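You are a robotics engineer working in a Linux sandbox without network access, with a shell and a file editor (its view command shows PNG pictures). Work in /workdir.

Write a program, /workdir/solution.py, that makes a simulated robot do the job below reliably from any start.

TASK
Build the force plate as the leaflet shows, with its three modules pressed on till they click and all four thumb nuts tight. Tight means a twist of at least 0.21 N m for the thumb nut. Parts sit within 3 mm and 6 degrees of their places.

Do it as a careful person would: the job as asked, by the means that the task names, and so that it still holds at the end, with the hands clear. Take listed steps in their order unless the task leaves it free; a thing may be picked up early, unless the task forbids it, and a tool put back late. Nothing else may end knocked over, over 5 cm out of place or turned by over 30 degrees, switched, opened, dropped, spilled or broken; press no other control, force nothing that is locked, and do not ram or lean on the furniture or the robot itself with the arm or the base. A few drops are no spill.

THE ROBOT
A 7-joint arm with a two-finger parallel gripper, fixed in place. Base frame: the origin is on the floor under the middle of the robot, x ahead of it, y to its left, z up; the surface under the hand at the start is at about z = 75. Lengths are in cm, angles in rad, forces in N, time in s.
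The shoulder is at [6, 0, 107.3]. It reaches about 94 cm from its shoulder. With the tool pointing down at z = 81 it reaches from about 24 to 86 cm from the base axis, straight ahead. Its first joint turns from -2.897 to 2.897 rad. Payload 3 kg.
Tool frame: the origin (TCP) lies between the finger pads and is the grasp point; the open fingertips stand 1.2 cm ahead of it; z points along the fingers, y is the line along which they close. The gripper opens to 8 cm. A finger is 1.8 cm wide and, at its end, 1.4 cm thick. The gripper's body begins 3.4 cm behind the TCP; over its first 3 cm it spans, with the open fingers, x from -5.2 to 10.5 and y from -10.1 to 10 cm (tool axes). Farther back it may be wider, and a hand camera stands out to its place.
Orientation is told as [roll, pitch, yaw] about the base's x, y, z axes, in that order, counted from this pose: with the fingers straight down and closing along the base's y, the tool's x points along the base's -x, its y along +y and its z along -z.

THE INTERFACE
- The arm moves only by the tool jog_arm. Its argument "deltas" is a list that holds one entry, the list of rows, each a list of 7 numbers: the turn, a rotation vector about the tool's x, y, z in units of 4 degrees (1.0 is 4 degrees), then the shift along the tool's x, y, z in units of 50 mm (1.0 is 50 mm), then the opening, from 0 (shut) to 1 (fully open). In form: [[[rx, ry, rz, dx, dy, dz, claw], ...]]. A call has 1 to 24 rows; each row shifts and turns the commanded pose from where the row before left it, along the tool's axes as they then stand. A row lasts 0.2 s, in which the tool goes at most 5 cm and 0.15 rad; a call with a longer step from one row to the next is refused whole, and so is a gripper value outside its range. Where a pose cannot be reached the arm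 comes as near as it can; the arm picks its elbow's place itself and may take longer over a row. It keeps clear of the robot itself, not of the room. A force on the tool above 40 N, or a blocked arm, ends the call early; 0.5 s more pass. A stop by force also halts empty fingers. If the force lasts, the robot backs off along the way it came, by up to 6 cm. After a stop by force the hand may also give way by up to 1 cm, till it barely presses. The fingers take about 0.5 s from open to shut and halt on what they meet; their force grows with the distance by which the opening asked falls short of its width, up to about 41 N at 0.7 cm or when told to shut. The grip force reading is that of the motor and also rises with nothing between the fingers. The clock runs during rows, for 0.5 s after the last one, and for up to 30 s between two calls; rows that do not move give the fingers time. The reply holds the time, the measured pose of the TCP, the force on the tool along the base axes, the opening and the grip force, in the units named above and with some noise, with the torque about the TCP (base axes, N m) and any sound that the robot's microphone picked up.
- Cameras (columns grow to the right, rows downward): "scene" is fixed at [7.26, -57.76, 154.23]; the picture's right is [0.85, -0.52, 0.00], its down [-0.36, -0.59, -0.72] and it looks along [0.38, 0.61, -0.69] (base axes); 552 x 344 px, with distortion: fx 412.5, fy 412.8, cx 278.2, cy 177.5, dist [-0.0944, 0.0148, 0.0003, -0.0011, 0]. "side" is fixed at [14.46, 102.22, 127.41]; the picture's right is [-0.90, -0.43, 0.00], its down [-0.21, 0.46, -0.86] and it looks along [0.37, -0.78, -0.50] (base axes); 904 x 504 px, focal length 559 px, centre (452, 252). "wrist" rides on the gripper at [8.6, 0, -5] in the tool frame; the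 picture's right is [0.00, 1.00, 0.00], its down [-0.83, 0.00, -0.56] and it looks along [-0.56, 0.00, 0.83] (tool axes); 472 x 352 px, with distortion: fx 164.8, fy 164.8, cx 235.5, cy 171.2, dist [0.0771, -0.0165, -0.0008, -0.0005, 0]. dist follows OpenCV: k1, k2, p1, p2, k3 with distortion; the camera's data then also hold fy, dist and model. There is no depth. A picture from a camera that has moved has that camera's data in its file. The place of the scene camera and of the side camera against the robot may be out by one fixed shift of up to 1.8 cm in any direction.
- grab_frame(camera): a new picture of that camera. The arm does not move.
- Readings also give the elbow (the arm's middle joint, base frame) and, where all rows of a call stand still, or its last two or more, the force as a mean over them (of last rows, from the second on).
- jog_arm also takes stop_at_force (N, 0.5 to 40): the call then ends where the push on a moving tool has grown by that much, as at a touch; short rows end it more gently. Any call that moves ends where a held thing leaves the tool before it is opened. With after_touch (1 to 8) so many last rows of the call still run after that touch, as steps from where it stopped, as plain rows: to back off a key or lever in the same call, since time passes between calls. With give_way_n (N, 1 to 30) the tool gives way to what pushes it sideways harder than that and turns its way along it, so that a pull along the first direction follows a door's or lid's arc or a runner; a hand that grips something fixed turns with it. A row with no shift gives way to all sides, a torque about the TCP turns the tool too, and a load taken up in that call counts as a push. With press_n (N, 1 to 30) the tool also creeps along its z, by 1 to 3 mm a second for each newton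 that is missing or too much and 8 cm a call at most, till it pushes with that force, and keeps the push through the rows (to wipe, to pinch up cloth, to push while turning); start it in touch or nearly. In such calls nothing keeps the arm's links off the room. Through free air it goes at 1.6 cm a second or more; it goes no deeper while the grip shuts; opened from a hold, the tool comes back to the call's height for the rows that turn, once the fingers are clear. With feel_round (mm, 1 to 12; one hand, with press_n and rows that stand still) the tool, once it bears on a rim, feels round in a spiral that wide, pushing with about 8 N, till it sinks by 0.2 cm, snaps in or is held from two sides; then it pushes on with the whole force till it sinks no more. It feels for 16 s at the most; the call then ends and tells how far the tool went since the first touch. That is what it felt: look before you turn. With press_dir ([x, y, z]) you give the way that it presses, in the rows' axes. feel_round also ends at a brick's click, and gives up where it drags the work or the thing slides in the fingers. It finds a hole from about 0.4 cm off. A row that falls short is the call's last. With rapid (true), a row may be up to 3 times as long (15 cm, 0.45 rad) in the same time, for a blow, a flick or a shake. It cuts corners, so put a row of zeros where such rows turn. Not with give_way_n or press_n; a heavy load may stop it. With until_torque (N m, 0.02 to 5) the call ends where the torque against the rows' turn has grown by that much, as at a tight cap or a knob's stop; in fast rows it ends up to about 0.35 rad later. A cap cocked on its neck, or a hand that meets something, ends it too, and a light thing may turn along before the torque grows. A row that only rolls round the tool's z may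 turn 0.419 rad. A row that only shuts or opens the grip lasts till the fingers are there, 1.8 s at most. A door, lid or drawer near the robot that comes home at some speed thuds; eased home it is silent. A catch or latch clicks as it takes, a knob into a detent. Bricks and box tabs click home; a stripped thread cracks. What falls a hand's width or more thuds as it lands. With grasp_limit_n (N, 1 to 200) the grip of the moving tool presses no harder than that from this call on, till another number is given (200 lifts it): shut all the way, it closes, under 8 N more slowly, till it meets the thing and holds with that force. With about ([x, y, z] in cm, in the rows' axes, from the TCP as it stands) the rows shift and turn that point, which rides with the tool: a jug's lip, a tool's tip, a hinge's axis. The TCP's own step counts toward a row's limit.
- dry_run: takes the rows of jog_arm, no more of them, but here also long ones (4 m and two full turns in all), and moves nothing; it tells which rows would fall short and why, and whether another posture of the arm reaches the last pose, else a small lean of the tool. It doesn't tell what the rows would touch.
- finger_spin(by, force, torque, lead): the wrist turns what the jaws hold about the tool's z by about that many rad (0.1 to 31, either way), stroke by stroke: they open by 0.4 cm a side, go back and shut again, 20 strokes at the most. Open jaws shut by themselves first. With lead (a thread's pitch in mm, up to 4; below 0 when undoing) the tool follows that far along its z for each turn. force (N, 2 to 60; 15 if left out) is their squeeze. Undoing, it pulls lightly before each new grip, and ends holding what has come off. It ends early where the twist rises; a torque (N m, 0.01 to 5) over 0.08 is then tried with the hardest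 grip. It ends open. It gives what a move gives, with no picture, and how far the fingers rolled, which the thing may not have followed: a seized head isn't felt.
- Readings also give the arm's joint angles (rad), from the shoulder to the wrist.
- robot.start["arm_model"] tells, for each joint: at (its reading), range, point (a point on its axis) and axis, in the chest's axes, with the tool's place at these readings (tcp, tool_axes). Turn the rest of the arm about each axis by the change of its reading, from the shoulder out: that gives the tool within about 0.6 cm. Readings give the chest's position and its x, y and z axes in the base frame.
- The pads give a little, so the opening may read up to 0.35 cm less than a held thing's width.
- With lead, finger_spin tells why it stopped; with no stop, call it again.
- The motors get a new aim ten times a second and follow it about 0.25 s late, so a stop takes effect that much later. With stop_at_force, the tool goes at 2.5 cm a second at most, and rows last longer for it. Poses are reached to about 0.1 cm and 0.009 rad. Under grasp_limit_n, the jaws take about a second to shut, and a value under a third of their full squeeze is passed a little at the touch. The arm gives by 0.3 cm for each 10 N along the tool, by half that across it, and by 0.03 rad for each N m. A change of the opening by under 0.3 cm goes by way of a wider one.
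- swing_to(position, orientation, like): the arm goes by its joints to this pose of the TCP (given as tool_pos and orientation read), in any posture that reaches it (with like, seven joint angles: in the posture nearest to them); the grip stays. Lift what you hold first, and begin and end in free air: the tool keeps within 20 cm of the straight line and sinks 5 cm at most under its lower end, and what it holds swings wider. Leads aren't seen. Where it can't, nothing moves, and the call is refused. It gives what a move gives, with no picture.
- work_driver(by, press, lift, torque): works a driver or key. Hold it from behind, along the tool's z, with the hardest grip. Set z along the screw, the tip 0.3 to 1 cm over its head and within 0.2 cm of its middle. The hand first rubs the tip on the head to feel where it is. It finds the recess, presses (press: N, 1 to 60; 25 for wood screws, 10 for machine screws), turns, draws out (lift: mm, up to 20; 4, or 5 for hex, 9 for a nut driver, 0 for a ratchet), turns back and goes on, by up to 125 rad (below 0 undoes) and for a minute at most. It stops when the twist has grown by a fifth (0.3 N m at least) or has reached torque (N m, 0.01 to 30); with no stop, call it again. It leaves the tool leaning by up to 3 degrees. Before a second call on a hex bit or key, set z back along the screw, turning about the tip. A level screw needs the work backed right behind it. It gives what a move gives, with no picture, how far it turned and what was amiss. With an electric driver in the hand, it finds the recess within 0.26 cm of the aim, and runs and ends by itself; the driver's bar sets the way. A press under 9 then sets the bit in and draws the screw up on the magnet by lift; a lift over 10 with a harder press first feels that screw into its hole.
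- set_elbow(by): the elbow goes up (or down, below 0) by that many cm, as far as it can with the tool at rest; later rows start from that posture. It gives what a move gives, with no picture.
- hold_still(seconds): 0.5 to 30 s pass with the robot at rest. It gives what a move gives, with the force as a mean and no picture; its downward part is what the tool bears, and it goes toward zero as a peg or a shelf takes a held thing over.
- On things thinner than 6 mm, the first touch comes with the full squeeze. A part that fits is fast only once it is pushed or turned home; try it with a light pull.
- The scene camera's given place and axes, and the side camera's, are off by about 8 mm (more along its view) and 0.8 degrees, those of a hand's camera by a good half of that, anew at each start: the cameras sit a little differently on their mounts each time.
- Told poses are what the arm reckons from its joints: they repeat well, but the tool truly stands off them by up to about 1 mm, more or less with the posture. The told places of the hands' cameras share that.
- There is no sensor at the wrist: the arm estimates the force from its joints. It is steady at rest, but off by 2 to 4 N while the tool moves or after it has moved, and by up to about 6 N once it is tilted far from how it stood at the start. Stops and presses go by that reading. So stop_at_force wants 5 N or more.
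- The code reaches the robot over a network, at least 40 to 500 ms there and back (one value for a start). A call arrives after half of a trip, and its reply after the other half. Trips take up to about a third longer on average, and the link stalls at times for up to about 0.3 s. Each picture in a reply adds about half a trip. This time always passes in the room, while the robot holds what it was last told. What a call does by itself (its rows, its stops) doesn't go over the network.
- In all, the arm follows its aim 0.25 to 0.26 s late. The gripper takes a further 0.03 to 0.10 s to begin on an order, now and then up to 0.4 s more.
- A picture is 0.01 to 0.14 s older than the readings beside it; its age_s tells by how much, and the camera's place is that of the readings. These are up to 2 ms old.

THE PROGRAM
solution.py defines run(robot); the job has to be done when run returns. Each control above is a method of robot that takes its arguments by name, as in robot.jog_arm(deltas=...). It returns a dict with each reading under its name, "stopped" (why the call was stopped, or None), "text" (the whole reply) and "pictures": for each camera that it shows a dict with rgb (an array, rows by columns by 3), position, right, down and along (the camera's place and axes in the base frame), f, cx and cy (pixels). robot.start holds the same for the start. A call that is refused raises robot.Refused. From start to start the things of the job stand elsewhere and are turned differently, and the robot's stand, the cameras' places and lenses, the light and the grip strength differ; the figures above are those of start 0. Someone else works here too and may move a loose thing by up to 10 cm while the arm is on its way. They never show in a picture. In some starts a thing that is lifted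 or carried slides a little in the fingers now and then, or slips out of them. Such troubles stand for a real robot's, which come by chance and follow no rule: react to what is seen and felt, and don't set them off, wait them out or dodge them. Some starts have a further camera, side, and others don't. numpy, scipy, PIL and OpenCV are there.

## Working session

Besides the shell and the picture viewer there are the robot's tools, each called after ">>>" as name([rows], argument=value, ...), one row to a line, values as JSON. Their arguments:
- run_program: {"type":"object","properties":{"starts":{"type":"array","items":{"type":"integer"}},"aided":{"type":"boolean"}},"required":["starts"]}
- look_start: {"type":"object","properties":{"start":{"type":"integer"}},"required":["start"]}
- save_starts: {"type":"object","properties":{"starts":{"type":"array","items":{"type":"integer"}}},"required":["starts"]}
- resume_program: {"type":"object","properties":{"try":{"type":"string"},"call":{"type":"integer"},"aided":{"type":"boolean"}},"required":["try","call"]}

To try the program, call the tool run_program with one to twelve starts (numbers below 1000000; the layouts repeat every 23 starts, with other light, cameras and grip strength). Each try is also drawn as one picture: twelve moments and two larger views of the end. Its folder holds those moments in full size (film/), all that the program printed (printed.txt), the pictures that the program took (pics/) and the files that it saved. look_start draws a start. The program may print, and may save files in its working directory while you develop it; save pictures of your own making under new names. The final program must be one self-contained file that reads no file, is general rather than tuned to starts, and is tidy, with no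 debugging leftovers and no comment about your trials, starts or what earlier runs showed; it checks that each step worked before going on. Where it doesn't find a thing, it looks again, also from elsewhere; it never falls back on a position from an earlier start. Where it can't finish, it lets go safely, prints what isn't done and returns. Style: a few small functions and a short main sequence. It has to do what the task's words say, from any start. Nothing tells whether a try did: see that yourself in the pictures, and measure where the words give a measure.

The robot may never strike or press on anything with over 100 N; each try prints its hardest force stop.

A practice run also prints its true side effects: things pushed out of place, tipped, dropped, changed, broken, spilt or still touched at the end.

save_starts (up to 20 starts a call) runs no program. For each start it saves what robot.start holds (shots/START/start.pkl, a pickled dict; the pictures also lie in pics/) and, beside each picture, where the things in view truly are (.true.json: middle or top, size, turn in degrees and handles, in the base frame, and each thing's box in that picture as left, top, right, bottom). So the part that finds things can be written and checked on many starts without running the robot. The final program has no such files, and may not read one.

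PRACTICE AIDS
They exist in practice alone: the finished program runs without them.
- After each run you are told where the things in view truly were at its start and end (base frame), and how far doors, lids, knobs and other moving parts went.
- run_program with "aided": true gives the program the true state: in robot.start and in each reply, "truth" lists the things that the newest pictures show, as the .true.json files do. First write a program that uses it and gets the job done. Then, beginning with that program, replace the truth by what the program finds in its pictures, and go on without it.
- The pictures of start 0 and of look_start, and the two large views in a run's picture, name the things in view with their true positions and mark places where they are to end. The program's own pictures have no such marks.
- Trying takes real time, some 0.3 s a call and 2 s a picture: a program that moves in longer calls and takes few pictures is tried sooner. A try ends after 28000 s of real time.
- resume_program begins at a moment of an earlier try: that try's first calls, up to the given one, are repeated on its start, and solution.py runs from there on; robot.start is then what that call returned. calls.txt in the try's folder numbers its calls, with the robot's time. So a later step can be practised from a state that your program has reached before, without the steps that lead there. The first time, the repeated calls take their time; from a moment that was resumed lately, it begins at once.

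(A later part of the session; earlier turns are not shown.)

```bash
cd /workdir; sed -n '/^class Bench/,$p' src/p3.py
```

```text
class Bench:
    """What is known of the table and the things on it, and the ways to move and look about."""

    def __init__(self, robot):
        self.robot, self.arm = robot, Arm(robot)
        self.correction, self.table_tone = np.eye(4), None
        self.bare = np.zeros(GRID.shape[:2], np.uint8)
        self.top = np.zeros(GRID.shape[:2], np.uint8)
        self.leaflet = np.zeros((0, 3))
        self.wall = np.eye(4)       # leads to a frame whose z is the distance from the wall behind the table
        self.base, self.base_lost = None, False
        self.home = None            # a pose high over the table and the reading there
        self.detour = DETOUR
        self.tried = []             # where the tool has already taken the part of this step
        self.unseen = []            # where it could not be seen from just above the grasp
        self.built = []             # the steps that are done
        self.fallen = set()         # the kinds of which a part may lie any way
        self.views, self.hints = [], {}

    def picture(self):
        picture = self.robot.grab_frame(camera="wrist")["pictures"]["wrist"]
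        view = View(picture, self.arm.gap, self.correction, self.table_tone)
        if self.base is not None:
            view.over_base = (abs(apply(inv(self.base), view.ground(..., TABLE + 1))) < BASE.size / 2 + 1.2).all(2)
        return view

    def place_of(self, step):
        return self.base @ HOSTS[step.host] @ step.seat

    def assembly(self):
        if self.base is None:
            return []
        return [(BASE, self.base)] + [(step.kind, self.place_of(step)) for step in self.built]

    def floor(self, point):
        """The height of the table, the base or the deck under this point."""
        return max([TABLE] + [apply(pose, kind.shape[0].corners)[0, 2] for kind, pose in self.assembly()
                              if kind in HOSTS and (abs(apply(inv(pose), point)) < kind.size / 2)[:2].all()])

    def inland(self, points):
        """How far the points are from the table's edge."""
        return cv2.distanceTransform(self.top, cv2.DIST_L2, 3)[cell(points)]

    def clearance(self, pose, boxes):
        """How far the boxes are from the leaflet and the wall."""
        return distances(self.leaflet, pose, boxes).min(initial=lows(self.wall @ pose, boxes).min())

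    def pose_cost(self, tool, opening, solids):
        cost = strain(tool)
        if cost >= BARRED:
            return cost
        boxes = hand_boxes(opening)
        room = min(self.clearance(tool, boxes) / 2 - 0.15,
                   distances(solids[solids[:, 2] > tool[2, 3] - 6], tool, boxes).min(initial=9),
                   lows(tool, boxes)[6:].min() - TABLE)
        return BARRED if room < 0.05 else cost + 6 * max(1 - room, 0) ** 3

    def solids(self):
        return np.vstack([np.zeros((0, 3))] + [surface(kind.shape, pose) for kind, pose in self.assembly()])

    def travel(self, goal, onward=()):
        """Go to the goal by a way that clears what stands tall; False if there is none. A load is carried low."""
        def bodies(tool):
            carried = [(tool @ load.held, load.kind.bounds)] if load else []
            return [(tool, hand_boxes(arm.gap if load else 8))] + carried

        def least_height(tool):
            return tool[2, 3] - min(headroom(*body, solids) for body in bodies(tool)) + (0.7 if load else 4)

        def room(tool):
            return min(self.clearance(*body) for body in bodies(tool))

        arm, load, solids = self.arm, self.arm.load, self.solids()
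        needed = min(room(arm.tool) - 0.3, room(goal) - 0.3, 2.5)
        farthest = max(to_polar(arm.tool)[1], to_polar(goal)[1])
        for widest in [farthest] + [radius for radius in (64, 54, 44) if radius < farthest]:
            poses = route(arm.tool, goal, widest)
            heights = maximum_filter1d([least_height(pose) for pose in poses], 3)
            poses = arched(poses, heights if load else np.maximum(heights, [pose[2, 3] for pose in poses]).clip(CRUISE))
            if all(room(pose) > needed for pose in poses) and arm.can_follow(poses + list(onward)):
                if arm.follow(poses, speed=11 if load else 24):
                    raise Setback("the arm was stopped on its way")
                return True
        return False

    def straighten(self):
        """Take up the first posture again if the elbow has wandered to one side."""
        pose, reading = self.home
        if abs(self.arm.reading["joint angles"][2]) > 0.9 and self.travel(pose):
            with suppress(self.robot.Refused):
                self.arm.take_posture(reading)

    def note_bare(self, view):
        """Enter in the map where this view shows the table to be bare."""
        points = GRID.reshape(-1, 3)
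        pixels = np.float32(view.pixels(points)).reshape(*self.bare.shape, 2)
        bare, seen = (cv2.remap(cv2.medianBlur(np.uint8(mask), 3), pixels, None, cv2.INTER_NEAREST)
                      for mask in (view.shows("table"), view.open))
        rays = GRID - view.camera[:3, 3]
        seen = (seen > 0) & (norm(rays, axis=2) < -2.2 * rays[..., 2])
        self.bare[seen] = bare[seen]
        _, patches, sizes, _ = cv2.connectedComponentsWithStats(
            cv2.morphologyEx(self.bare, cv2.MORPH_OPEN, np.ones((3, 3))))
        if len(sizes) > 1:
            cells = np.argwhere(patches == 1 + sizes[1:, cv2.CC_STAT_AREA].argmax())
            cv2.fillConvexPoly(self.top, cv2.convexHull(np.int32(cells[:, ::-1])), 1)

    def look_at(self, point, twist=None, height=22.0, oblique=False):
        """A view of the point from above or from one side, with about this twist; None if out of reach."""
        twist, solids, options = self.arm.twist if twist is None else twist, self.solids(), []
        stances = product((0, 15), (12,)) if oblique else product((30, 15), (1, 7, 14))
        for (lean, back), yaw in product(stances, range(0, 360, 20)):
            tool = turn(z=yaw) @ shift(-back) @ DOWN @ turn(y=lean) @ shift(*-CAMERA[:3, 3])
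            tool = shift(point[0], point[1], max(TABLE, point[2] - 4) + height) @ tool
            detour = abs(to_polar(tool)[3] - twist) * (0.06 if oblique else 0.012)
            options.append((self.pose_cost(tool, 8, solids) + 0.3 * back - 0.03 * lean + detour, tool))
        self.arm.opening = 8.0
        self.straighten()
        for cost, tool in sorted(options, key=FIRST)[:12]:
            if cost < 20 and self.travel(tool):
                view = self.picture()
                self.note_bare(view)
                return view
        return None

    def sweep(self, radius):
        """Views from high over the near edge of the table, from its one end to the other."""
        eye, sight = (np.array(self.robot.start["pictures"]["scene"][key]) for key in ("position", "along"))
        middle, views = heading(eye + sight * (TABLE - eye[2]) / sight[2] - SHOULDER), []
        for azimuths in (np.arange(middle, 140, 22), np.arange(middle - 22, -140, -22)):
            for azimuth in azimuths:
                ahead = self.top[cell([from_polar(azimuth, reach, TABLE)[:3, 3] for reach in range(30, 90)])]
                if views and ahead.sum() < 10 or not self.travel(from_polar(azimuth, radius, TABLE + 27)):
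                    break
                views.append(self.picture())
                self.note_bare(views[-1])
                self.table_tone = views[0].table_tone
                self.home = self.home or (self.arm.tool, self.arm.reading)
        return views

    def survey(self):
        """Find the base and the leaflet, and learn how the camera sits."""
        for radius in (42, 50):
            views = self.sweep(radius)
            score, base = max((found for view in views for found in spot(view, BASE)),
                              key=FIRST, default=(0, None))
            if score > 0.6:
                break
        else:
            raise Setback("the base was not found")
        self.base = base
        self.place_leaflet(views)
        close = []
        for twist, side, lean in ((-80, 4, 0), (0, -4, 15), (90, 4, 0), (175, -4, 15)):
            yaw = to_polar(base)[0] + twist
            tool = shift(*base[:2, 3], CRUISE + 1) @ turn(z=yaw) @ shift(lean / 5 - 3, side) @ DOWN @ turn(y=lean)
            if self.pose_cost(tool, 8, self.solids()) < 5 and self.travel(tool):
                close.append(self.picture())
        showing = [view for view in close + views if overlap(view, BASE, base) > 0.6]
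        self.correction, self.base = calibrate(showing, right_way_round(showing, base))
        for view in views + close:
            view.correct(self.correction)
        self.place_leaflet(views)

    def place_leaflet(self, views):
        """Note points just in front of the sheet and on the sides of its stand, and the wall behind it."""
        score, pose = find_leaflet(views, self.base[:3, 3])
        if score > 5000:
            sheet = apply(pose, [(x, y, min(x / 8, 0.9)) for x, y in product(range(0, 33, 2), range(-21, 22, 2))])
            sides = sheet.reshape(17, 22, 3)[:, [0, -1]].reshape(-1, 3)
            stand = [sides - share * (sides - TABLE) * (0, 0, 1) for share in np.linspace(0, 1, 8)]
            self.leaflet = np.vstack([sheet] + stand)
            table = GRID[self.top > 0] * (1, 1, 0)
            across = unit(table[norm(table, axis=1) < norm(table, axis=1).min() + 7].mean(0))
            self.wall = shift(z=(sheet @ across).max() + 6) @ turn(y=90) @ turn(z=-heading(across))

    def scan(self, offset):
        """Look the whole table over from above."""
        self.views, self.hints = [], {}
        for radius, way in ((38, 1), (58, -1), (78, 1)):
            pitch = np.degrees(22 / radius)
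            for azimuth in np.arange(offset * pitch - 140, 140, pitch)[::way]:
                point = from_polar(azimuth, radius, TABLE)[:3, 3]
                if self.is_in_bounds(point):
                    self.views.append(self.look_at(point, height=25))
        self.views = [view for view in self.views if view]

    def is_in_bounds(self, point):
        """Whether the point is on the table, and neither under the leaflet nor at the wall."""
        raised = self.leaflet[self.leaflet[:, 2] > TABLE + 5]
        covered = norm((raised - point)[:, :2], axis=1).min(initial=9) < 1.1
        return self.top[cell(point)] and apply(self.wall, point)[2] > 0 and not covered

    def is_loose(self, view, kind, pose):
        """Whether a part seen at this pose can be one that is still to be built in."""
        middle = apply(pose, kind.middle)
        taken = [apply(place, other.middle) for other, place in self.assembly()
                 if other in (kind, LOOKALIKES.get(kind))]
        if kind is PEG:
            taken += list(surface(BASE.shape[1:4], self.base))
        sight = unit(middle - view.camera[:3, 3])
        near = any(norm(np.cross(point - middle, sight)) < 1.3 for point in taken)
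        return self.is_in_bounds(middle) and not near

    def places_to_look(self, kind):
        """Where the last scan showed something like this kind, likeliest first."""
        if kind not in self.hints:
            found = [item for view in self.views for item in self.identify(view, kind, 32)]
            self.hints[kind] = []
            for score, pose in sorted(found, key=FIRST, reverse=True):
                point = apply(pose, kind.middle)
                if score > 0.15 and all(norm(point - other) > 3 for other in self.hints[kind]):
                    self.hints[kind].append(point)
            del self.hints[kind][7:]
        return self.hints[kind]

    def rivalry(self, view, kind, poses, radius=18):
        """For each pose, how well the part that looks like this kind fits there."""
        other = LOOKALIKES.get(kind)
        rivals = recognise(view, other, radius, self.floor, False) if other and poses else []
        return [max((score for score, place in rivals if norm(apply(place, other.middle) - middle) < 2.5), default=0)
                for middle in (apply(pose, kind.middle) for pose in poses)]

    def identify(self, view, kind, radius):
        """(score, pose) of the loose parts of this kind within a radius of the camera, best first."""
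        found = [item for item in recognise(view, kind, radius, self.floor, kind in self.fallen)
                 if self.is_loose(view, kind, item[1])]
        rivals = self.rivalry(view, kind, [pose for _, pose in found], radius)
        return [item for item, rival in zip(found, rivals) if rival < max(item[0], 0.55)]

    def examine(self, kind, hint, rejected):
        """Look for a part round this point: (view from straight above it, pose), or None."""
        def promise(score, pose):
            middle = apply(pose, kind.middle)
            return score - 0.01 * norm((middle - point)[:2]) + 0.4 * (score > 0.45 and self.floor(middle) > TABLE)

        def candidates(view):
            return [(score, pose) for score, pose in (self.identify(view, kind, 18) if view else [])
                    if score > 0.2 and all(norm((apply(pose, kind.middle) - other)[:2]) > 2 for other in rejected)]

        point, twist = hint, None
        for _ in range(5):
            view = self.look_at(point, twist)
            found = candidates(view)
            if view and not found and kind in self.fallen:
                found = candidates(self.look_at(point, oblique=True))
            if not found:
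                return None
            score, pose = max(found, key=lambda item: promise(*item))
            aim, point = point, apply(pose, kind.middle)
            if norm((point - aim)[:2]) > 3:
                if all(norm((apply(place, kind.middle) - aim)[:2]) > 3 for _, place in found):
                    rejected.append(aim)
                continue
            if kind in self.fallen:
                height = 20 if kind in (DECK, PINE) else 17
                views = [self.look_at(point, side, height, oblique=True) for side in np.linspace(*TWISTS, 4)]
                views = [view, *filter(None, views)]
                score, pose = study(views, kind, pose, self.floor(point))
                score *= score > np.mean([self.rivalry(side, kind, [pose]) for side in views])
            if score > (0.2 if kind in self.fallen else 0.45):
                return view, pose
            if kind in self.fallen or twist is not None:
                rejected.append(point)
                if norm((point - hint)[:2]) < 3:
                    return None
                point = hint
            twist = self.arm.other_twist
        return None

    def find(self, kind):
        """Try the likely places, then look the table over anew, at last for a part that lies any way."""
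        for offset in (None, 0.0, 0.5, 0.25):
            if offset:
                self.fallen.add(kind)
            if offset is not None:
                self.scan(offset)
            hints, rejected = self.places_to_look(kind), []
            while hints:
                if found := self.examine(kind, hints.pop(0), rejected):
                    return found
        raise Missing(f"no {kind.name} was found")

    def clutter(self, view, kind, pose):
        """Points on the tops of whatever stands round a part, with heights guessed from the colours."""
        height = np.zeros(view.open.shape, np.float32)
        for colour, tall in HEIGHTS.items():
            height[view.shows(colour)] = tall
        known = np.any([view.cover(thing.shape, place) for thing, place in [(kind, pose), *self.assembly()]], axis=0)
        height = cv2.medianBlur(height * ~grown(known, 3), 5) * (self.inland(view.ground(..., TABLE)) > 1)
        points = view.ground(height > 0, TABLE + height[height > 0])
        middle = apply(pose, kind.middle)
        points = points[(norm(points - middle, axis=1) < 18) & (points[:, 2] > self.floor(middle) + 0.4)]
        return points[np.unique(np.round(points / 0.5), axis=0, return_index=True)[1]]

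    def locate(self, view, host, in_front=()):
        """The pose of the base or the deck in a close view. The base is loose and may have crept."""
        others = [item for item in self.assembly() if item[0] is not host] + list(in_front)
        support, pose = refit([view], host, self.base @ HOSTS[host], (1, 1, 0.05, 0.1, 0.1, 4), others)
        if support < 0.3:
            self.base_lost = True
            raise Setback(f"the {host.name} is not where it was")
        base = pose @ inv(HOSTS[host])
        self.base = shift(*base[:2, 3], TABLE) @ turn(z=heading(base[:, 0]))
        return pose

    def find_base(self):
        """Look at the whole base, which may have been moved."""
        def cover(base):
            return sum(overlap(view, kind, base @ HOSTS[kind]) for kind, _ in self.assembly() if kind in HOSTS)

        self.base_lost = False
        if view := self.look_at(self.base[:3, 3], self.arm.other_twist, height=24):
            guesses = self.base, climb(cover, self.base, BASE)[1]
            self.base = max(guesses, key=lambda base: refit([view], BASE, base, ON_TABLE)[0])
            self.locate(view, BASE)

    def things_round(self, point):
        """Points over the patches near this point where the table is not bare, the base apart."""
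        taken = cv2.morphologyEx(self.top & ~self.bare, cv2.MORPH_OPEN, np.ones((2, 2)))
        points = GRID[taken > 0] + (0, 0, 3)
        off_base = (abs(apply(inv(self.base), points)) > BASE.size / 2 + 3).any(1)
        return points[off_base & (norm(points - point, axis=1) < 20)]

    def free_spot(self):
        """The middle of the widest bare patch of table within easy reach, and the clutter round it."""
        room = cv2.distanceTransform(self.bare & self.top, cv2.DIST_L2, 3)
        room -= 0.5 * (abs(norm((GRID - SHOULDER)[..., :2], axis=2) - 58) - 10).clip(0)
        point = GRID.reshape(-1, 3)[room.argmax()]
        return point, self.things_round(point)


# ---------------------------------------------------------------- building

def landings(bench, grasp, goal, solids):
    """(cost, pose) for each way in which the hand can bring the held part to its goal, best first."""
    if norm(swing(grasp.held[:3, 2], (0, 0, -1))) > grasp.kind.aslant:
        return []
    options, clutter, opening = [], bench.things_round(goal[:3, 3]), grasp.width + 0.8
    for spin in grasp.kind.spins:
        tool = goal @ spin @ inv(grasp.held)
        unwound = 0.02 * abs(to_polar(tool)[3] - TWISTS[1]) if grasp.kind.thread else 0
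        cost = bench.pose_cost(tool, opening, solids) + crowding(clutter, tool, opening)
        options.append((cost + droop(tool) + unwound, goal @ spin))
    return sorted((item for item in options if item[0] < BARRED), key=FIRST)


def resting_poses(bench, grasp, free_spot, solids):
    """(cost, pose) for setting the held part down to take it anew: nearer upright, else head to the left."""
    kind, (point, clutter), options = grasp.kind, free_spot, []
    for lean in LEANS:
        hand = DOWN @ turn(y=lean)
        part = hand @ grasp.held
        topple = norm(kind.settling(part))
        if topple > (2 if kind.slender and abs(part[2, 2]) > 0.5 else 12):
            continue
        lowest = min(kind.lowest(part), tip_height(hand, grasp.width) - 0.25)
        centred = shift(*-apply(part, kind.middle)[:2], -lowest) @ hand
        for yaw in range(0, 360, 30):
            tool = shift(*point) @ turn(z=yaw) @ centred
            pose = tool @ grasp.held
            if abs(pose[2, 2]) > 0.5 or 50 < (heading(pose[:, 2]) - heading(point - SHOULDER)) % 360 < 130:
                cost = bench.pose_cost(tool, grasp.opening, solids) + 0.3 * crowding(clutter, tool, grasp.opening)
                upset = (1 - pose[2, 2]) * (10 if kind.slender else 25)
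                options.append((cost + droop(tool) + bench.detour + 0.3 * topple + upset, pose))
    return sorted((item for item in options if item[0] < BARRED), key=FIRST)


def plan(bench, kind, view, pose, goal):
    """(grasp, whether it leads straight to the goal) to try, best first."""
    clutter, solids, free_spot = bench.clutter(view, kind, pose), bench.solids(), bench.free_spot()
    middle, options, best, known = apply(pose, kind.middle), [], BARRED, {}
    for grasp in grasps(kind, pose, bench.floor(middle)):
        if grasp.cost > best + 3:
            break
        if bench.inland(apply(grasp.tool @ grasp.held, kind.middle)) < min(bench.inland(middle) - 0.5, 4):
            continue
        openings = np.arange(grasp.opening, grasp.width, -2.6)
        grasp.cost += max(bench.pose_cost(grasp.tool, opening, solids) for opening in openings)
        grasp.cost += 5 * sum(norm((grasp.tool - tool) * (2, 2, 2, 1)) < 1.5 for tool in bench.tried)
        if grasp.cost >= min(best + 3, BARRED):
            continue
        grasp.cost += max(crowding(clutter, grasp.tool, opening) for opening in openings)
        if grasp.cost > best + 3:
            continue
        key = grasp.width, *np.round(grasp.held[:3, 2:] * (50, 4)).ravel()
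        if key not in known:
            seats = landings(bench, grasp, goal, solids)
            detour = kind is not DECK and bench.detour < min([best - grasp.cost + 3, *map(FIRST, seats)])
            known[key] = (True, seats), (False, resting_poses(bench, grasp, free_spot, solids) if detour else [])
        for direct, targets in known[key]:
            if targets:
                options.append((grasp.cost + targets[0][0], grasp, direct))
                best = min(best, options[-1][0])
    return [option[1:] for option in sorted(options, key=FIRST)]


def shoves(bench, kind, view, pose):
    """(start, end) of the ways for the shut fingers to push a part into the open, best first."""
    solids, clutter, middle = bench.solids(), bench.clutter(view, kind, pose), apply(pose, kind.middle)
    corners, floor, options = apply(pose, kind.corners), bench.floor(middle), []
    walls = np.vstack([clutter, solids[solids[:, 2] > floor + 0.3], bench.leaflet]) * (1, 1, 0) + middle * (0, 0, 1)
    for way in heading(pose[:, 1]) + np.arange(0, 360, 22.5):
        ahead = turn(z=way)[:3, 0]
        room = np.array([distances(walls - step * ahead, pose, kind.bounds) for step in (2, 4, 6)])
        end, start = middle + 6 * ahead, middle - (((middle - corners) @ ahead).max() + 2) * ahead
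        outcome = (np.log1p((4 - room[-1]).clip(0).sum()) - 10 * room.min(initial=-0.2)
                   + 0.5 * max(15 - bench.inland(end), 0) + 0.1 * abs(to_polar(shift(*end))[1] - 58))
        for twist, lean, tip in product(range(0, 360, 90), (0, -20, 20), (floor + 0.35, corners[:, 2].max() - 0.6)):
            hand = turn(z=way + twist) @ DOWN @ turn(y=lean)
            tools = [shift(*(start + step * ahead)[:2], tip - tip_height(hand, 0)) @ hand for step in (0, 3.5, 7)]
            cost = max(bench.pose_cost(tool, 0, solids) + crowding(clutter, tool, 0) for tool in tools)
            options.append((outcome + cost + 0.03 * abs(lean) + tip - floor, tools[::2]))
    return [tools for cost, tools in sorted(options, key=FIRST) if cost < BARRED]
```

```bash
cd /workdir; sed -n '890,1012p' runs/041_start123/out.txt | grep -E "PLAN|out of reach|PRINT|dry [^ ]" | cut -c1-520
```

```text
 #732 24  1181.6 [31.19, 10.98, 89.09] [-0.003, -0.002, 0.686] F [-1.4, 0.6, -1.4] T [-0.05, -0.06, -0.27] g 4.48 0.1 q [-1.1, 3.0, -1.0, 0.8, 0.4]  {'out of reach, approached as far as the arm can': "row 23 (row 23: the arm would meet the robot's body; short by 0.1 cm and 0.087 rad)"} (3.3s)
PRINT thumb nut: the arm has come to the end of its reach; trying again
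PLAN thumb nut 141 cost 5.3 [23.6, 27.4, 76.5, 3.7, 0.0, 0.0] open 4.5 
 #753 2  1221.9 [31.2, 11.07, 89.0] [0.003, -0.001, 0.48] F [-2.6, 0.0, -2.9] T [0.2, -0.36, -0.16] g 4.48 0.0 q [-1.1, 3.0, -1.0, 0.8, 0.6]  {'out of reach, approached as far as the arm can': "row 1 (row 1: the arm would meet the robot's body; short by 4.0 cm and 0.0 rad)"} (0.5s)
PRINT thumb nut: the arm has come to the end of its reach; trying again
PLAN thumb nut 138 cost 5.3 [23.6, 27.4, 76.5, 1.5, 0.0, 0.0] open 4.5 
 #774 3  1262.6 [31.28, 11.09, 88.97] [0.004, -0.002, 0.553] F [-1.6, -0.1, -2.5] T [0.17, -0.23, -0.2] g 4.48 0.1 q [-1.1, 3.0, -1.0, 0.8, 0.5]  {'out of reach, approached as far as the arm can': "row 1 (row 1: the arm would meet the robot's body; short by 0.1 cm and 0.105 rad)"} (0.4s)
PRINT thumb nut: the arm has come to the end of its reach; trying again
PLAN thumb nut 139 cost 5.3 [23.6, 27.4, 76.5, 2.3, 0.0, 0.0] open 4.5 
 #795 3  1301.8 [31.14, 11.06, 89.05] [-0.002, -0.002, 0.494] F [-2.1, 0.8, -2.5] T [0.09, -0.16, -0.22] g 4.48 0.0 q [-1.1, 3.0, -1.0, 0.8, 0.6]  {'out of reach, approached as far as the arm can': "row 2 (row 2: the arm would meet the robot's body; short by 4.0 cm and 0.0 rad)"} (0.6s)
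PRINT thumb nut: the arm has come to the end of its reach; trying again
PLAN thumb nut 143 cost 5.3 [23.6, 27.4, 76.5, 4.6, 0.0, 0.0] open 4.5 
 #816 2  1342.7 [31.19, 11.04, 89.03] [-0.002, 0.0, 0.492] F [0.3, -1.0, -2.6] T [0.17, 0.13, -0.23] g 4.48 0.0 q [-1.1, 3.0, -1.0, 0.8, 0.6]  {'out of reach, approached as far as the arm can': "row 1 (row 1: the arm would meet the robot's body; short by 4.0 cm and 0.0 rad)"} (0.5s)
PRINT thumb nut: the arm has come to the end of its reach; trying again
```

```bash
cd /workdir; sed -n '905,925p;1005,1050p' runs/041_start123/out.txt | cut -c1-200; grep -n "PLAN\|slipped" runs/041_start123/out.txt | cut -c1-140 | head -40
```

```text
 #742 dry  (0.3s)
 #743 19  1199.1 [34.24, 9.92, 86.93] [-0.002, 0.0, 2.789] F [-1.3, -0.4, -2.2] T [0.06, -0.15, -0.05] g 7.98 0.1 q [-0.4, 3.0, -0.3, 0.4, -2.2]   (2.3s)
 #744 PIC 133 (0.9s)
 #745 dry  (0.4s)
 #746 3  1201.3 [34.24, 9.84, 86.94] [-0.002, -0.002, 2.789] F [-1.5, 0.3, -1.4] T [0.21, 0.05, -0.15] g 7.98 0.0 q [-0.4, 3.0, -0.3, 0.4, -2.2]   (0.8s)
 #747 PIC 134 (0.9s)
 #748 dry  (0.2s)
 #749 8  1204.3 [34.24, 12.12, 86.94] [0.003, 0.0, -2.796] F [-3.3, 0.2, -1.3] T [0.04, -0.39, -0.09] g 7.98 0.0 q [-0.6, 3.0, -0.4, 0.4, -2.8]   (1.3s)
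 #750 PIC 135 (0.9s)
STUDY thumb nut 4 score 0.80 [31.14, 10.99, 75.0] [-0.0, 0.0, -17.7] low -0.00
FOUND thumb nut [31.14, 10.99, 75.0] [-0.0, 0.0, -17.7]
APPROACH 8 thumb nut t 1204.3 real 1980 call 750
PLAN thumb nut 141 cost 5.3 [23.6, 27.4, 76.5, 3.7, 0.0, 0.0] open 4.5 
 #751 dry  (4.3s)
 #752 24  1220.9 [31.19, 11.07, 89.0] [0.002, -0.002, 0.477] F [-2.5, -0.1, -3.0] T [0.23, -0.32, -0.13] g 4.48 0.1 q [-1.1, 3.0, -1.0, 0.8, 0.6]   (3.7s)
 #753 2  1221.9 [31.2, 11.07, 89.0] [0.003, -0.001, 0.48] F [-2.6, 0.0, -2.9] T [0.2, -0.36, -0.16] g 4.48 0.0 q [-1.1, 3.0, -1.0, 0.8, 0.6]  {'out of reach, approached as far as the arm can': "row 1 
PRINT thumb nut: the arm has come to the end of its reach; trying again
PUT_BACK 8  t 1221.9 real 1997 call 753
 #754 1  1223.0 [31.19, 11.07, 89.0] [0.003, -0.001, 0.48] F [-2.7, 0.1, -2.9] T [0.21, -0.33, -0.14] g 5.4 0.2 q [-1.1, 3.0, -1.0, 0.8, 0.6]   (0.6s)
 #755 3  1224.4 [31.17, 11.01, 94.06] [0.003, -0.001, 0.48] F [-0.9, 1.0, -4.4] T [0.03, -0.15, -0.22] g 5.4 0.1 q [-0.9, 3.0, -0.9, 1.0, 0.5]   (0.9s)
 #756 1  1225.3 [31.19, 11.03, 94.04] [0.003, -0.001, 0.48] F [-0.7, 1.0, -4.2] T [0.03, -0.12, -0.22] g 5.4 0.1 q [-0.9, 3.0, -0.9, 1.0, 0.5]   (0.4s)
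 #814 dry  (4.3s)
 #815 24  1341.7 [31.18, 11.04, 89.01] [-0.002, 0.0, 0.49] F [0.3, -1.1, -2.8] T [0.2, 0.15, -0.21] g 4.48 0.1 q [-1.1, 3.0, -1.0, 0.8, 0.6]   (2.4s)
 #816 2  1342.7 [31.19, 11.04, 89.03] [-0.002, 0.0, 0.492] F [0.3, -1.0, -2.6] T [0.17, 0.13, -0.23] g 4.48 0.0 q [-1.1, 3.0, -1.0, 0.8, 0.6]  {'out of reach, approached as far as the arm can': "row 1
PRINT thumb nut: the arm has come to the end of its reach; trying again
PUT_BACK 8  t 1342.7 real 2110 call 816
 #817 1  1343.8 [31.19, 11.04, 89.03] [-0.002, 0.0, 0.492] F [0.4, -0.7, -2.3] T [0.16, 0.14, -0.18] g 5.4 0.1 q [-1.1, 3.0, -1.0, 0.8, 0.6]   (0.5s)
 #818 3  1345.2 [31.13, 11.0, 94.01] [-0.002, 0.0, 0.492] F [-2.1, 0.2, -2.7] T [-0.02, -0.13, -0.1] g 5.4 0.0 q [-0.9, 3.0, -0.9, 1.1, 0.5]   (0.6s)
 #819 1  1346.1 [31.15, 11.01, 93.99] [-0.002, 0.0, 0.492] F [-2.0, 0.2, -3.0] T [0.0, -0.14, -0.06] g 5.4 0.1 q [-0.9, 3.0, -0.9, 1.1, 0.5]   (0.4s)
EXAMINE thumb nut [31.2 11.  75. ] real 2111
 #820 dry  (0.2s)
 #821 5  1348.9 [42.49, 20.86, 101.93] [0.002, -0.002, 0.524] F [-0.9, -0.6, -2.1] T [0.23, 0.0, -0.2] g 7.98 0.0 q [-1.0, 2.5, -0.6, 1.1, 0.5]   (1.1s)
 #822 0 {'position': [42.45, 20.87, 101.94], 'orientation': [-0.003, -0.002, 0.52], 'like': [0.209, -0.337, 0.307, 2.557, 0.122, 0.908, -0.094]} 1352.1 [42.44, 20.83, 101.96] [-0.003, 0.002, 0.516] F 
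 #823 dry  (0.2s)
 #824 6  1354.6 [34.85, 12.35, 88.21] [0.002, 0.522, 0.356] F [-1.9, 0.2, -0.6] T [0.18, -0.12, -0.16] g 7.98 0.1 q [0.3, 2.6, 0.0, 1.1, 0.0]   (1.0s)
 #825 PIC 148 (1.0s)
  ident [(0.75, [31.2, 11.0, 75.8])]
 #826 dry  (0.3s)
 #827 21  1361.1 [34.46, 9.85, 86.86] [-0.002, 0.0, 2.792] F [-1.5, -1.7, -2.9] T [0.25, -0.07, -0.05] g 7.98 0.0 q [-0.4, 3.0, -0.3, 0.4, -2.3]   (2.7s)
 #828 PIC 149 (1.0s)
 #829 dry  (0.3s)
 #830 3  1363.0 [34.36, 9.85, 86.93] [-0.002, 0.0, 2.79] F [-1.5, 1.7, -2.0] T [-0.06, -0.16, -0.09] g 7.98 0.0 q [-0.4, 3.0, -0.3, 0.4, -2.3]   (0.7s)
 #831 PIC 150 (0.8s)
 #832 dry  (0.3s)
 #833 8  1366.1 [34.35, 12.14, 86.89] [0.002, 0.004, -2.792] F [-0.7, 0.5, -1.9] T [0.18, -0.24, -0.05] g 7.98 0.1 q [-0.5, 3.0, -0.4, 0.4, -2.8]   (1.4s)
 #834 PIC 151 (0.9s)
STUDY thumb nut 4 score 0.79 [31.15, 10.99, 75.02] [0.0, 0.0, -16.6] low 0.02
FOUND thumb nut [31.15, 10.99, 75.02] [0.0, 0.0, -16.6]
APPROACH 8 thumb nut t 1366.1 real 2129 call 834
PLAN thumb nut 141 cost 5.3 [23.6, 27.4, 76.5, 4.8, 0.0, 0.0] open 4.5 
 #835 dry  (5.3s)
 #836 24  1382.4 [31.21, 10.98, 88.88] [-0.002, -0.002, 0.498] F [-2.5, 0.2, -2.6] T [0.21, -0.16, -0.24] g 4.48 0.1 q [1.1, 3.0, 1.0, 0.8, -0.8]   (3.4s)
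 #837 2  1383.7 [31.18, 11.0, 80.98] [-0.002, 0.0, 0.501] F [-1.0, 0.9, -0.5] T [-0.01, -0.08, -0.1] g 4.48 0.1 q [1.7, 3.0, 1.2, 0.4, -0.9]   (0.7s)
 #838 PIC 152 (0.9s)
 #839 9 {'stop_at_force': 10} 1386.8 [31.18, 11.05, 76.52] [-0.002, -0.002, 0.501] F [-1.6, -0.1, 0.6] T [0.07, -0.4, -0.15] g 4.48 0.2 q [2.2, 2.9, 1.6, 0.4, -1.2]   (1.8s)
  short -0.03
 #840 1  1388.0 [31.16, 11.06, 76.51] [-0.002, 0.0, 0.501] F [-1.6, -0.2, 0.1] T [0.05, -0.38, -0.21] g 2.93 21.9 q [2.2, 2.9, 1.6, 0.4, -1.2]   (0.9s)
 #841 5  1389.8 [31.19, 11.0, 81.49] [-0.002, 0.0, 0.501] F [-1.1, 0.3, -1.7] T [-0.01, -0.02, -0.04] g 2.93 22.6 q [1.6, 3.0, 1.2, 0.3, -0.9]   (2.1s)
PUT_IN 8 thumb nut t 1389.8 real 2151 call 841
 #842 dry  (0.5s)
 #843 23  1395.5 [42.35, 9.66, 84.23] [-0.002, -0.003, 3.127] F [-0.7, -0.2, -4.0] T [0.14, 0.07, -0.21] g 2.93 22.9 q [2.0, 2.8, 0.1, 0.3, -3.0]   (5.3s)
 #844 PIC 153 (1.0s)
HELD thumb nut sup 0.93 0.93 move [0.0, -0.0, 0.0] [0.0, -0.0, 0.0]
HOST deck plate [0.81] [-0.05, -0.03, 0.02, 0.03, -0.15, 0.26]
 #845 3  1397.3 [42.25, 9.74, 82.16] [0.004, 0.002, 3.136] F [-1.3, -1.5, -3.3] T [0.37, -0.08, -0.01] g 2.93 21.8 q [2.2, 2.8, 0.5, 0.3, -3.2]   (1.9s)
 #846 3 {'stop_at_force': 7} 1398.7 [42.33, 9.78, 81.69] [0.004, 0.002, 3.136] F [-0.9, -0.7, -2.5] T [0.14, -0.18, -0.04] g 2.93 22.2 q [2.3, 2.8, 0.5, 0.3, -3.3] stopped in row 3: FORCE  (2.4s)
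  short 0.40
82:PLAN amplifier module 69 cost 0.8 [47.5, 35.7, 76.6, 70.9, -9.5, 3.3] open 5.2 
118:PLAN load ring 366 cost 0.0 [-29.7, 60.9, 76.5, 57.7, -0.0, -0.0] open 5.0 
154:PLAN load ring 28 cost 1.7 [-9.3, 68.5, 76.7, 69.3, 18.7, -7.1] open 5.0 
190:PLAN load ring 98 cost 0.0 [-15.8, 63.0, 76.5, 30.8, 0.0, 0.0] open 5.0 
221:PLAN load ring 196 cost 0.0 [-5.0, 47.9, 76.5, 35.0, 0.0, -0.0] open 5.0 
317:PLAN deck plate 22 cost 0.0 [50.8, 75.3, 78.8, 22.1, -1.4, -0.4] open 2.8 
352:PLAN thumb nut 139 cost 2.6 [-1.9, 29.8, 76.5, 32.2, 0.0, -0.0] open 4.5 
756:PLAN thumb nut 127 cost 0.0 [-18.2, 35.8, 76.5, 38.3, -0.0, -0.0] open 4.5 
889:PLAN thumb nut 109 cost 5.3 [23.6, 27.4, 76.5, 11.1, 0.0, 0.0] open 4.5 
917:PLAN thumb nut 141 cost 5.3 [23.6, 27.4, 76.5, 3.7, 0.0, 0.0] open 4.5 
946:PLAN thumb nut 138 cost 5.3 [23.6, 27.4, 76.5, 1.5, 0.0, 0.0] open 4.5 
975:PLAN thumb nut 139 cost 5.3 [23.6, 27.4, 76.5, 2.3, 0.0, 0.0] open 4.5 
1004:PLAN thumb nut 143 cost 5.3 [23.6, 27.4, 76.5, 4.6, 0.0, 0.0] open 4.5 
1033:PLAN thumb nut 141 cost 5.3 [23.6, 27.4, 76.5, 4.8, 0.0, 0.0] open 4.5 
1175:PLAN thumb nut 128 cost 0.0 [-17.5, 71.9, 76.6, 50.7, 0.0, -0.0] open 4.5 
1314:PLAN vibration sensor 225 cost 0.0 [-40.1, 44.5, 78.3, 39.4, 0.0, -0.0] open 3.2 
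1346:PLAN vibration sensor 235 cost 0.0 [-30.2, 45.4, 78.3, 44.7, 0.0, -0.0] open 3.2 
1377:PLAN fence peg 132 cost 0.0 [-14.7, 50.4, 77.9, 45.7, 0.0, 0.0] open 3.0 
1408:PLAN fence peg 255 cost 0.0 [8.2, 52.9, 77.9, 36.6, 0.0, -0.0] open 3.0 
1439:PLAN fence peg 314 cost 0.0 [-3.8, 43.1, 77.9, 49.6, 0.0, -0.0] open 3.0 
1470:PLAN fence peg 331 cost 0.0 [-33.7, 36.0, 77.9, 49.0, 0.0, -0.0] open 3.0 
1511:PLAN backing board 20 cost 0.9 [62.5, 77.0, 76.6, 134.2, -7.2, -7.0] open 6.0 
1544:PLAN pine test piece 15 cost 0.0 [50.8, 54.7, 78.0, 34.8, -0.0, 0.0] open 6.0 
1576:PLAN battery module 19 cost 0.1 [-48.4, 42.4, 77.1, 134.8, -0.0, -0.0] open 6.8 
1580:PLAN battery module 17 cost 0.1 [-48.4, 42.5, 77.0, 134.9, 4.2, 4.7] open 6.8 
1618:PLAN radio module 18 cost 0.0 [-16.7, 46.5, 77.0, 105.1, 0.0, 0.0] open 5.0 
```

```bash
cd /workdir; grep -c "would meet the robot" runs/0[2-4]*/out.txt 2>/dev/null | grep -v ":0"; echo; for f in runs/03[34]*/out.txt runs/041*/out.txt; do grep -h "^PLAN" $f | grep -v NONE | awk -v f=$f '{s=$0; sub(/.*\[/,"",s); split(s,a,","); if (a[2]<33) print f, $0}'; done | cut -c1-150
```

```text
runs/023_start54/out.txt:2
runs/025_start77/out.txt:1
runs/033_start108/out.txt:10
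runs/041_start123/out.txt:5

runs/033_start100/out.txt PLAN thumb nut 142 cost 2.6 [-1.7, 29.8, 76.5, 60.5, 0.0, -0.0] open 4.5 
runs/033_start100/out.txt PLAN thumb nut 119 cost 5.2 [23.7, 27.5, 76.5, 22.0, -0.0, -0.0] open 4.5 
runs/033_start102/out.txt PLAN load ring 197 cost 0.9 [4.0, 31.9, 76.6, 129.6, 7.7, 6.4] open 5.0 
runs/033_start102/out.txt PLAN vibration sensor 223 cost 0.8 [-13.7, 31.5, 78.3, -5.6, 1.0, 9.9] open 3.2 
runs/033_start103/out.txt PLAN pine test piece 23 cost 0.6 [59.4, 32.9, 78.0, 64.2, -0.0, 0.0] open 6.0 
runs/033_start108/out.txt PLAN thumb nut 149 cost 4.2 [22.6, 28.3, 76.5, 37.7, -0.0, 0.0] open 4.5 
runs/033_start108/out.txt PLAN thumb nut 147 cost 1.9 [-23.6, 30.6, 76.5, 39.3, 0.0, -0.0] open 4.5 
runs/033_start108/out.txt PLAN battery module 24 cost 5.3 [4.5, 26.3, 77.2, -105.7, -28.9, 8.1] open 6.8 
runs/033_start108/out.txt PLAN battery module 11 cost 4.0 [4.2, 26.4, 77.0, 75.0, -19.3, 5.1] open 6.8 
runs/034_start115/out.txt PLAN amplifier module 54 cost 1.4 [-3.1, 31.7, 76.6, 22.0, -3.7, 9.3] open 5.2 
runs/034_start115/out.txt PLAN battery module 25 cost 0.8 [11.7, 32.4, 77.2, 99.3, -0.0, 0.0] open 6.8 
runs/041_start123/out.txt PLAN thumb nut 139 cost 2.6 [-1.9, 29.8, 76.5, 32.2, 0.0, -0.0] open 4.5 
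runs/041_start123/out.txt PLAN thumb nut 109 cost 5.3 [23.6, 27.4, 76.5, 11.1, 0.0, 0.0] open 4.5 
runs/041_start123/out.txt PLAN thumb nut 141 cost 5.3 [23.6, 27.4, 76.5, 3.7, 0.0, 0.0] open 4.5 
runs/041_start123/out.txt PLAN thumb nut 138 cost 5.3 [23.6, 27.4, 76.5, 1.5, 0.0, 0.0] open 4.5 
runs/041_start123/out.txt PLAN thumb nut 139 cost 5.3 [23.6, 27.4, 76.5, 2.3, 0.0, 0.0] open 4.5 
runs/041_start123/out.txt PLAN thumb nut 143 cost 5.3 [23.6, 27.4, 76.5, 4.6, 0.0, 0.0] open 4.5 
runs/041_start123/out.txt PLAN thumb nut 141 cost 5.3 [23.6, 27.4, 76.5, 4.8, 0.0, 0.0] open 4.5 
runs/041_start125/out.txt PLAN load ring 430 cost 0.9 [4.1, 31.9, 76.6, 127.3, 8.0, 6.1] open 5.0 
runs/041_start125/out.txt PLAN vibration sensor 223 cost 0.8 [-13.8, 31.5, 78.3, -0.7, 0.1, 10.0] open 3.2 
runs/041_start126/out.txt PLAN pine test piece 25 cost 0.6 [59.4, 32.9, 78.0, 64.3, -0.0, 0.0] open 6.0 
runs/041_start131/out.txt PLAN thumb nut 148 cost 4.0 [22.6, 28.5, 76.5, 37.9, -0.0, 0.0] open 4.5 
runs/041_start131/out.txt PLAN thumb nut 147 cost 1.8 [-23.4, 30.8, 76.5, 54.4, 0.0, -0.0] open 4.5 
runs/041_start131/out.txt PLAN battery module 31 cost 5.4 [4.6, 26.4, 77.2, -104.5, -28.3, 7.5] open 6.8 
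```

```bash
cd /workdir; grep -E "^PLAN|would meet|^PRINT" runs/033_start108/out.txt | cut -c1-290 | head -70; grep -E -B3 "would meet" runs/023_start54/out.txt runs/025_start77/out.txt | cut -c1-260
```

```text
PLAN amplifier module 78 cost 0.8 [-34.0, 39.8, 76.6, 110.0, 9.4, 3.4] open 5.2 
PLAN load ring 252 cost 0.0 [-4.2, 76.0, 76.5, 33.6, 0.0, 0.0] open 5.0 
PLAN load ring 174 cost 0.0 [-14.8, 49.5, 76.5, 44.8, -0.0, -0.0] open 5.0 
PLAN load ring 292 cost 0.0 [6.9, 39.6, 76.5, 38.1, 0.0, -0.0] open 5.0 
PLAN load ring 386 cost 0.0 [-5.2, 36.8, 76.5, 35.3, 0.0, -0.0] open 5.0 
PLAN deck plate 5 cost 2.4 [65.2, 81.2, 78.4, 45.3, 17.3, -11.2] open 2.8 
PLAN thumb nut 149 cost 4.2 [22.6, 28.3, 76.5, 37.7, -0.0, 0.0] open 4.5 
 #204 dry row 7, 8 (row 7: the arm would meet the robot's body; short by 0.5 cm and 0.0 rad; another posture of the arm reaches the last pose) (2.7s)
 #205 dry row 6, 7 (row 6: the arm would meet the robot's body; short by 0.5 cm and 0.0 rad; another posture of the arm reaches the last pose) (0.3s)
 #206 dry row 9, 10 (row 9: the arm would meet the robot's body; short by 0.5 cm and 0.0 rad; another posture of the arm reaches the last pose) (0.4s)
 #207 dry row 7, 8 (row 7: the arm would meet the robot's body; short by 0.5 cm and 0.0 rad; another posture of the arm reaches the last pose) (0.3s)
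 #208 dry row 10, 11 (row 10: the arm would meet the robot's body; short by 0.5 cm and 0.0 rad; another posture of the arm reaches the last pose) (0.4s)
 #209 dry row 8, 9 (row 8: the arm would meet the robot's body; short by 0.5 cm and 0.0 rad; another posture of the arm reaches the last pose) (0.3s)
 #210 dry row 12, 13 (row 12: the arm would meet the robot's body; short by 0.5 cm and 0.0 rad; another posture of the arm reaches the last pose) (0.4s)
 #211 dry row 9, 10 (row 9: the arm would meet the robot's body; short by 0.5 cm and 0.0 rad; another posture of the arm reaches the last pose) (0.5s)
 #212 dry row 14, 15 (row 14: the arm would meet the robot's body; short by 0.5 cm and 0.0 rad; another posture of the arm reaches the last pose) (0.6s)
 #213 dry row 11, 12 (row 11: the arm would meet the robot's body; short by 0.5 cm and 0.0 rad; another posture of the arm reaches the last pose) (0.5s)
PLAN thumb nut 37 cost 0.0 [8.4, 61.9, 76.5, 22.0, -0.0, 0.0] open 4.5 
PLAN thumb nut 147 cost 1.9 [-23.6, 30.6, 76.5, 39.3, 0.0, -0.0] open 4.5 
PLAN thumb nut 28 cost 0.0 [22.8, 65.0, 76.5, -9.3, -0.0, -0.0] open 4.5 
PLAN vibration sensor 253 cost 0.0 [-14.0, 62.6, 78.3, 46.4, -0.0, -0.0] open 3.2 
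PLAN vibration sensor 64 cost 0.0 [1.6, 69.0, 78.3, 44.3, -0.0, -0.0] open 3.2 
PLAN fence peg 335 cost 0.0 [21.4, 38.6, 77.9, 39.1, -0.0, -0.0] open 3.0 
PLAN fence peg 330 cost 0.0 [34.3, 38.4, 77.9, 39.8, -0.0, -0.0] open 3.0 
PLAN fence peg 348 cost 0.0 [-3.5, 44.1, 77.9, 48.4, -0.0, -0.0] open 3.0 
PLAN fence peg 361 cost 0.0 [10.0, 45.6, 77.9, 37.7, 0.0, 0.0] open 3.0 
PLAN backing board 10 cost 0.8 [63.9, 75.8, 76.6, 39.7, 6.4, -7.7] open 6.0 
PLAN pine test piece 37 cost 0.0 [55.3, 63.8, 78.1, 96.5, 0.0, -0.0] open 6.0 
PLAN battery module 24 cost 5.3 [4.5, 26.3, 77.2, -105.7, -28.9, 8.1] open 6.8 
PLAN battery module 11 cost 4.0 [4.2, 26.4, 77.0, 75.0, -19.3, 5.1] open 6.8 
PLAN radio module 14 cost 0.0 [-21.0, 44.3, 77.0, -16.7, -0.0, 0.0] open 5.0 
PRINT The force plate is built.
runs/023_start54/out.txt-FOUND thumb nut [31.04, 11.0, 75.0] [0.0, 0.0, -1.3]
runs/023_start54/out.txt-APPROACH 8 thumb nut t 649.1 real 1048 call 405
runs/023_start54/out.txt-PLAN thumb nut 67 cost 5.4 [23.7, 27.4, 76.5, 5.0, 0.0, 0.0] open 4.5 
runs/023_start54/out.txt: #406 dry row 10, 11, 12 (row 10: the arm would meet the robot's body; short by 3.9 cm and 0.0 rad; another posture of the arm reaches the last pose) (3.0s)
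runs/023_start54/out.txt: #407 dry row 12, 13, 14 (row 12: the arm would meet the robot's body; short by 3.9 cm and 0.0 rad; another posture of the arm reaches the last pose) (0.5s)
--
runs/025_start77/out.txt-APPROACH 9 thumb nut t 1566.1 real 1782 call 878
runs/025_start77/out.txt-PLAN thumb nut 129 cost 5.3 [23.6, 27.4, 76.5, 10.9, 0.0, 0.0] open 4.5 
runs/025_start77/out.txt- #879 dry  (6.3s)
runs/025_start77/out.txt: #880 24  1582.8 [31.25, 11.06, 89.01] [-0.002, -0.003, 0.728] F [-0.3, 0.6, 0.2] T [-0.09, -0.12, -0.16] g 4.48 0.0 q [-1.1, 3.0, -1.0, 0.8, 0.3]  {'out of reach, approached as far as the arm can': "row 24 (row 24: the arm would meet 
```

```bash
cd /workdir; sed -n '/^class Kind/,/^class View/p' src/p1.py | head -150; ls dev
```

```text
class Kind:
    name: str
    colour: str
    shape: list                 # prisms, the body first
    grips: tuple = ()           # (x, z, heading of the closing line, width), the best first
    entry: float = 0.0          # how far it sinks once it has met its stud, hole or fence
    faces: tuple = FACES        # the ways it can come to rest, upright first
    play: tuple = ON_TABLE      # how freely it shifts and turns where it lies
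    aslant: float = 51.0        # how far the fingers may lean against it as it is put in
    thread: float = 0.0         # how far above its seat it rests till it is screwed down
    coloured: int = 1           # so many of the prisms have the colour
    round: bool = False
    slender: bool = False       # it may lie as well as stand
    clicks: bool = False
    fenced: bool = False        # it lies between the pegs and the handles, with some play

    def __post_init__(self):
        self.corners = np.vstack([prism.corners for prism in self.shape])
        self.hull = np.vstack([prism.corners for prism in self.shape[:self.coloured]])
        self.middle, self.size = (self.hull.min(0) + self.hull.max(0)) / 2, np.ptp(self.hull, axis=0)
        self.bounds = [(self.corners.min(0) + self.corners.max(0)) / 2], np.ptp([self.corners], axis=1) / 2
        self.rests = [shift(z=max(-self.lowest(face), 0)) @ face for face in self.faces[:4 - self.round]]
        self.perch = 0.2 + self.thread + 0.3 * self.clicks      # its greatest height when set on its seat
        self.spins = [turn(z=angle) for angle in range(0, 360, 15 if self.round else 180)]

    def lowest(self, pose):
        return apply(pose, self.corners)[:, 2].min()

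    def moved(self, pose, motion):
        """The pose after a motion about the part's middle, in the robot's axes."""
        middle = shift(*apply(pose, self.middle))
        return middle @ motion @ inv(middle) @ pose

    def settling(self, pose):
        """The rotation vector that takes the part onto its nearest face."""
        ups = [pose[:3, :3] @ (rest @ spin)[2, :3] for rest in self.rests for spin in self.spins]
        return swing(max(ups, key=itemgetter(2)), (0, 0, 1))


class Step(NamedTuple):
    kind: Kind
    host: Kind                  # what carries the part
    seat: np.ndarray            # its pose there


LEAFLET = Kind("leaflet", "paper", [box(30.2, 42, -0.2, 0, x=15.8)], faces=(turn(y=-60),))
BASE = Kind("base", "grey",
            [box(27, 19, 0.3, 1.2), box(3.32, 1.31, 1.2, 1.98, 0, 2),
             box(3.84, 1.06, 1.2, 1.98, -4.2, -7.4), box(1.86, 1.48, 1.2, 1.98, 4.2, -7.4)]
            + [rod(0.74, 1.2, 5.2, x, y + 2, sides=12) for x, y in STUDS])
AMPLIFIER = Kind("amplifier module", "green", [box(5, 3.6, 0, 1.8), box(3.4, 1.4, 0, 0)],
                 ((0, 1.5, 90, 3.6), (0, 1.5, 0, 5.0)), entry=0.8, clicks=True)
BATTERY = Kind("battery module", "orange", [box(5.2, 2.6, 0, 3), box(3.9, 1.15, 0, 0)],
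               ((0, 2.2, 0, 5.2), (0, 2.2, 90, 2.6)), entry=0.8, clicks=True)
RADIO = Kind("radio module", "white", [box(3.4, 2.6, 0, 2.6), box(1.95, 1.55, 0, 0)],
             ((0, 2.0, 0, 3.4), (0, 2.0, 90, 2.6)), entry=0.8, clicks=True)
RING = Kind("load ring", "steel", [rod(3.4, 0, 2.2), hole(0.85, 2.2), hole(0.85, 0)],
            ((0, 1.5, 0, 3.4),), entry=4.0, round=True)
DECK = Kind("deck plate", "blue",
            [box(25, 11.6, 0, 0.6)] + [box(1.2, 3, 0.6, 3.2, x) for x in (-6.35, 6.35)]
            + [hole(0.9, 0.6, x, y) for x, y in STUDS + SENSOR_HOLES + PEG_HOLES],
            ((-6.35, 2.1, 0, 1.2), (6.35, 2.1, 0, 1.2)), entry=1.8, faces=(shift(z=2.2),), play=ANY_WAY)
NUT = Kind("thumb nut", "yellow", [rod(2.96, 0.5, 1.6), rod(1.8, 0, 0.5), hole(0.85, 1.6), hole(0.85, 0)],
           ((0, 1.5, 0, 2.9),), entry=0.45, aslant=3, thread=0.78, coloured=2, round=True)
SENSOR = Kind("vibration sensor", "yellow", [rod(1.62, 1.65, 4.2), rod(1.9, 1.2, 1.65), rod(0.75, 0, 1.2)],
              ((0, 3.3, 0, 1.65),), entry=1.2, faces=(turn(), turn(y=93), turn(x=180)),
              aslant=65, round=True, slender=True)
PEG = Kind("fence peg", "black", [rod(1.38, 1.3, 3.62), rod(0.75, 0, 1.3)],
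           ((0, 2.9, 0, 1.35),), entry=1.3, aslant=65, round=True, slender=True)
BOARD = Kind("backing board", "brown", [box(11.2, 4.4, 0, 1.2)], ((0, 1.5, 90, 4.4),), entry=2.6, fenced=True)
PINE = Kind("pine test piece", "wood", [box(11.2, 4.4, 0, 4.4)], ((0, 3.2, 90, 4.4), (0, 4.5, 90, 4.4)),
            entry=1.4, fenced=True)

HOSTS = {BASE: np.eye(4), DECK: shift(0, 2, 3.4)}
THREAD_PITCH = 0.125
NUT_OPENING = 3.8               # with this opening the fingers go freely round a nut
TIGHT = 0.21                    # N m

# The leaflet's steps, in their order.
STEPS = ([Step(AMPLIFIER, BASE, shift(0, 2, 1.2))]
         + [Step(RING, BASE, shift(x, y + 2, 1.2)) for x, y in STUDS]
         + [Step(DECK, BASE, HOSTS[DECK])]
         + [Step(NUT, DECK, shift(x, y, 0.6)) for x, y in STUDS]
         + [Step(SENSOR, DECK, shift(x, y, -0.6)) for x, y in SENSOR_HOLES]
         + [Step(PEG, DECK, shift(x, y, -0.7)) for x, y in PEG_HOLES]
         + [Step(BOARD, DECK, shift(z=0.6)), Step(PINE, DECK, shift(z=1.8))]
         + [Step(BATTERY, BASE, shift(-4.2, -7.4, 1.2)), Step(RADIO, BASE, shift(4.2, -7.4, 1.2))])


# ---------------------------------------------------------------- seeing

CAMERA = shift(8.63, 0, -5.09) @ turn(y=-34.2) @ turn(z=90)


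def fingers(gap):
    """Prisms that cover the gripper in a picture, in the tool's frame."""
    return [box(4.2, 20.2, -5, -3.3)] + [prism for side in (-1, 1)
            for prism in (box(2.1, 1.8, -0.9, 1.2, 0, side * (gap / 2 + 0.7)),
                          box(2.1, 1.8, -1.8, -0.6, 0, side * (gap / 2 + 1.4)),
                          box(2.4, 2.0, -4.0, -1.4, 0, side * (gap / 2 + 1.8)))]


@lru_cache(maxsize=None)
def pixel_rays(rows, columns, fx, fy, cx, cy, distortion):
    pixels = np.dstack(np.meshgrid(np.arange(columns) + 0.5, np.arange(rows) + 0.5))
    matrix = np.array([[fx, 0, cx], [0, fy, cy], [0, 0, 1]])
    flat = cv2.undistortPoints(pixels.reshape(-1, 1, 2), matrix, np.array(distortion))
    return np.dstack([flat.reshape(rows, columns, 2), np.ones((rows, columns))])


def grown(mask, pixels):
    return cv2.dilate(np.uint8(mask), np.ones((2 * pixels + 1,) * 2)) > 0


class View:
build.sh
c.sh
cal.pkl
cal11.pkl
col1.py
col2.py
crop.py
ed.py
elbow.py
findonly.py
geo1.py
geo2.py
ik.py
leaf1.py
lg.py
lib0.py
lib1.py
mkset.py
mont.py
names.py
nutpics.py
ortho.py
probe.py
probe2.py
probe3.py
s.sh
short.py
show.py
skip.py
smoke.py
sol.py
src016
src019
src023
src025
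src033
stress.py
t0.py
t1.py
t10.py
t11.py
t12.py
t13.py
t14.py
t15.py
t16.py
t17.py
t18.py
t19.py
t2.py
t20.py
t21.py
t22.py
t23.py
t24.py
t25.py
t26.py
t27.py
t28.py
t29.py
t3.py
t30.py
t31.py
t32.py
t33.py
t34.py
t35.py
t36.py
t37.py
t38.py
t39.py
t4.py
t40.py
t41.py
t42.py
t43.py
t44.py
t45.py
t46.py
t47.py
t48.py
t49.py
t5.py
t50.py
t51.py
t52.py
t53.py
t54.py
t55.py
t56.py
t57.py
t58.py
t59.py
t6.py
t60.py
t61.py
t62.py
t63.py
t64.py
t65.py
t66.py
t67.py
t68.py
t7.py
t8.py
t9.py
trace.py
util.py
v.sh
vis0.py
x.py
```

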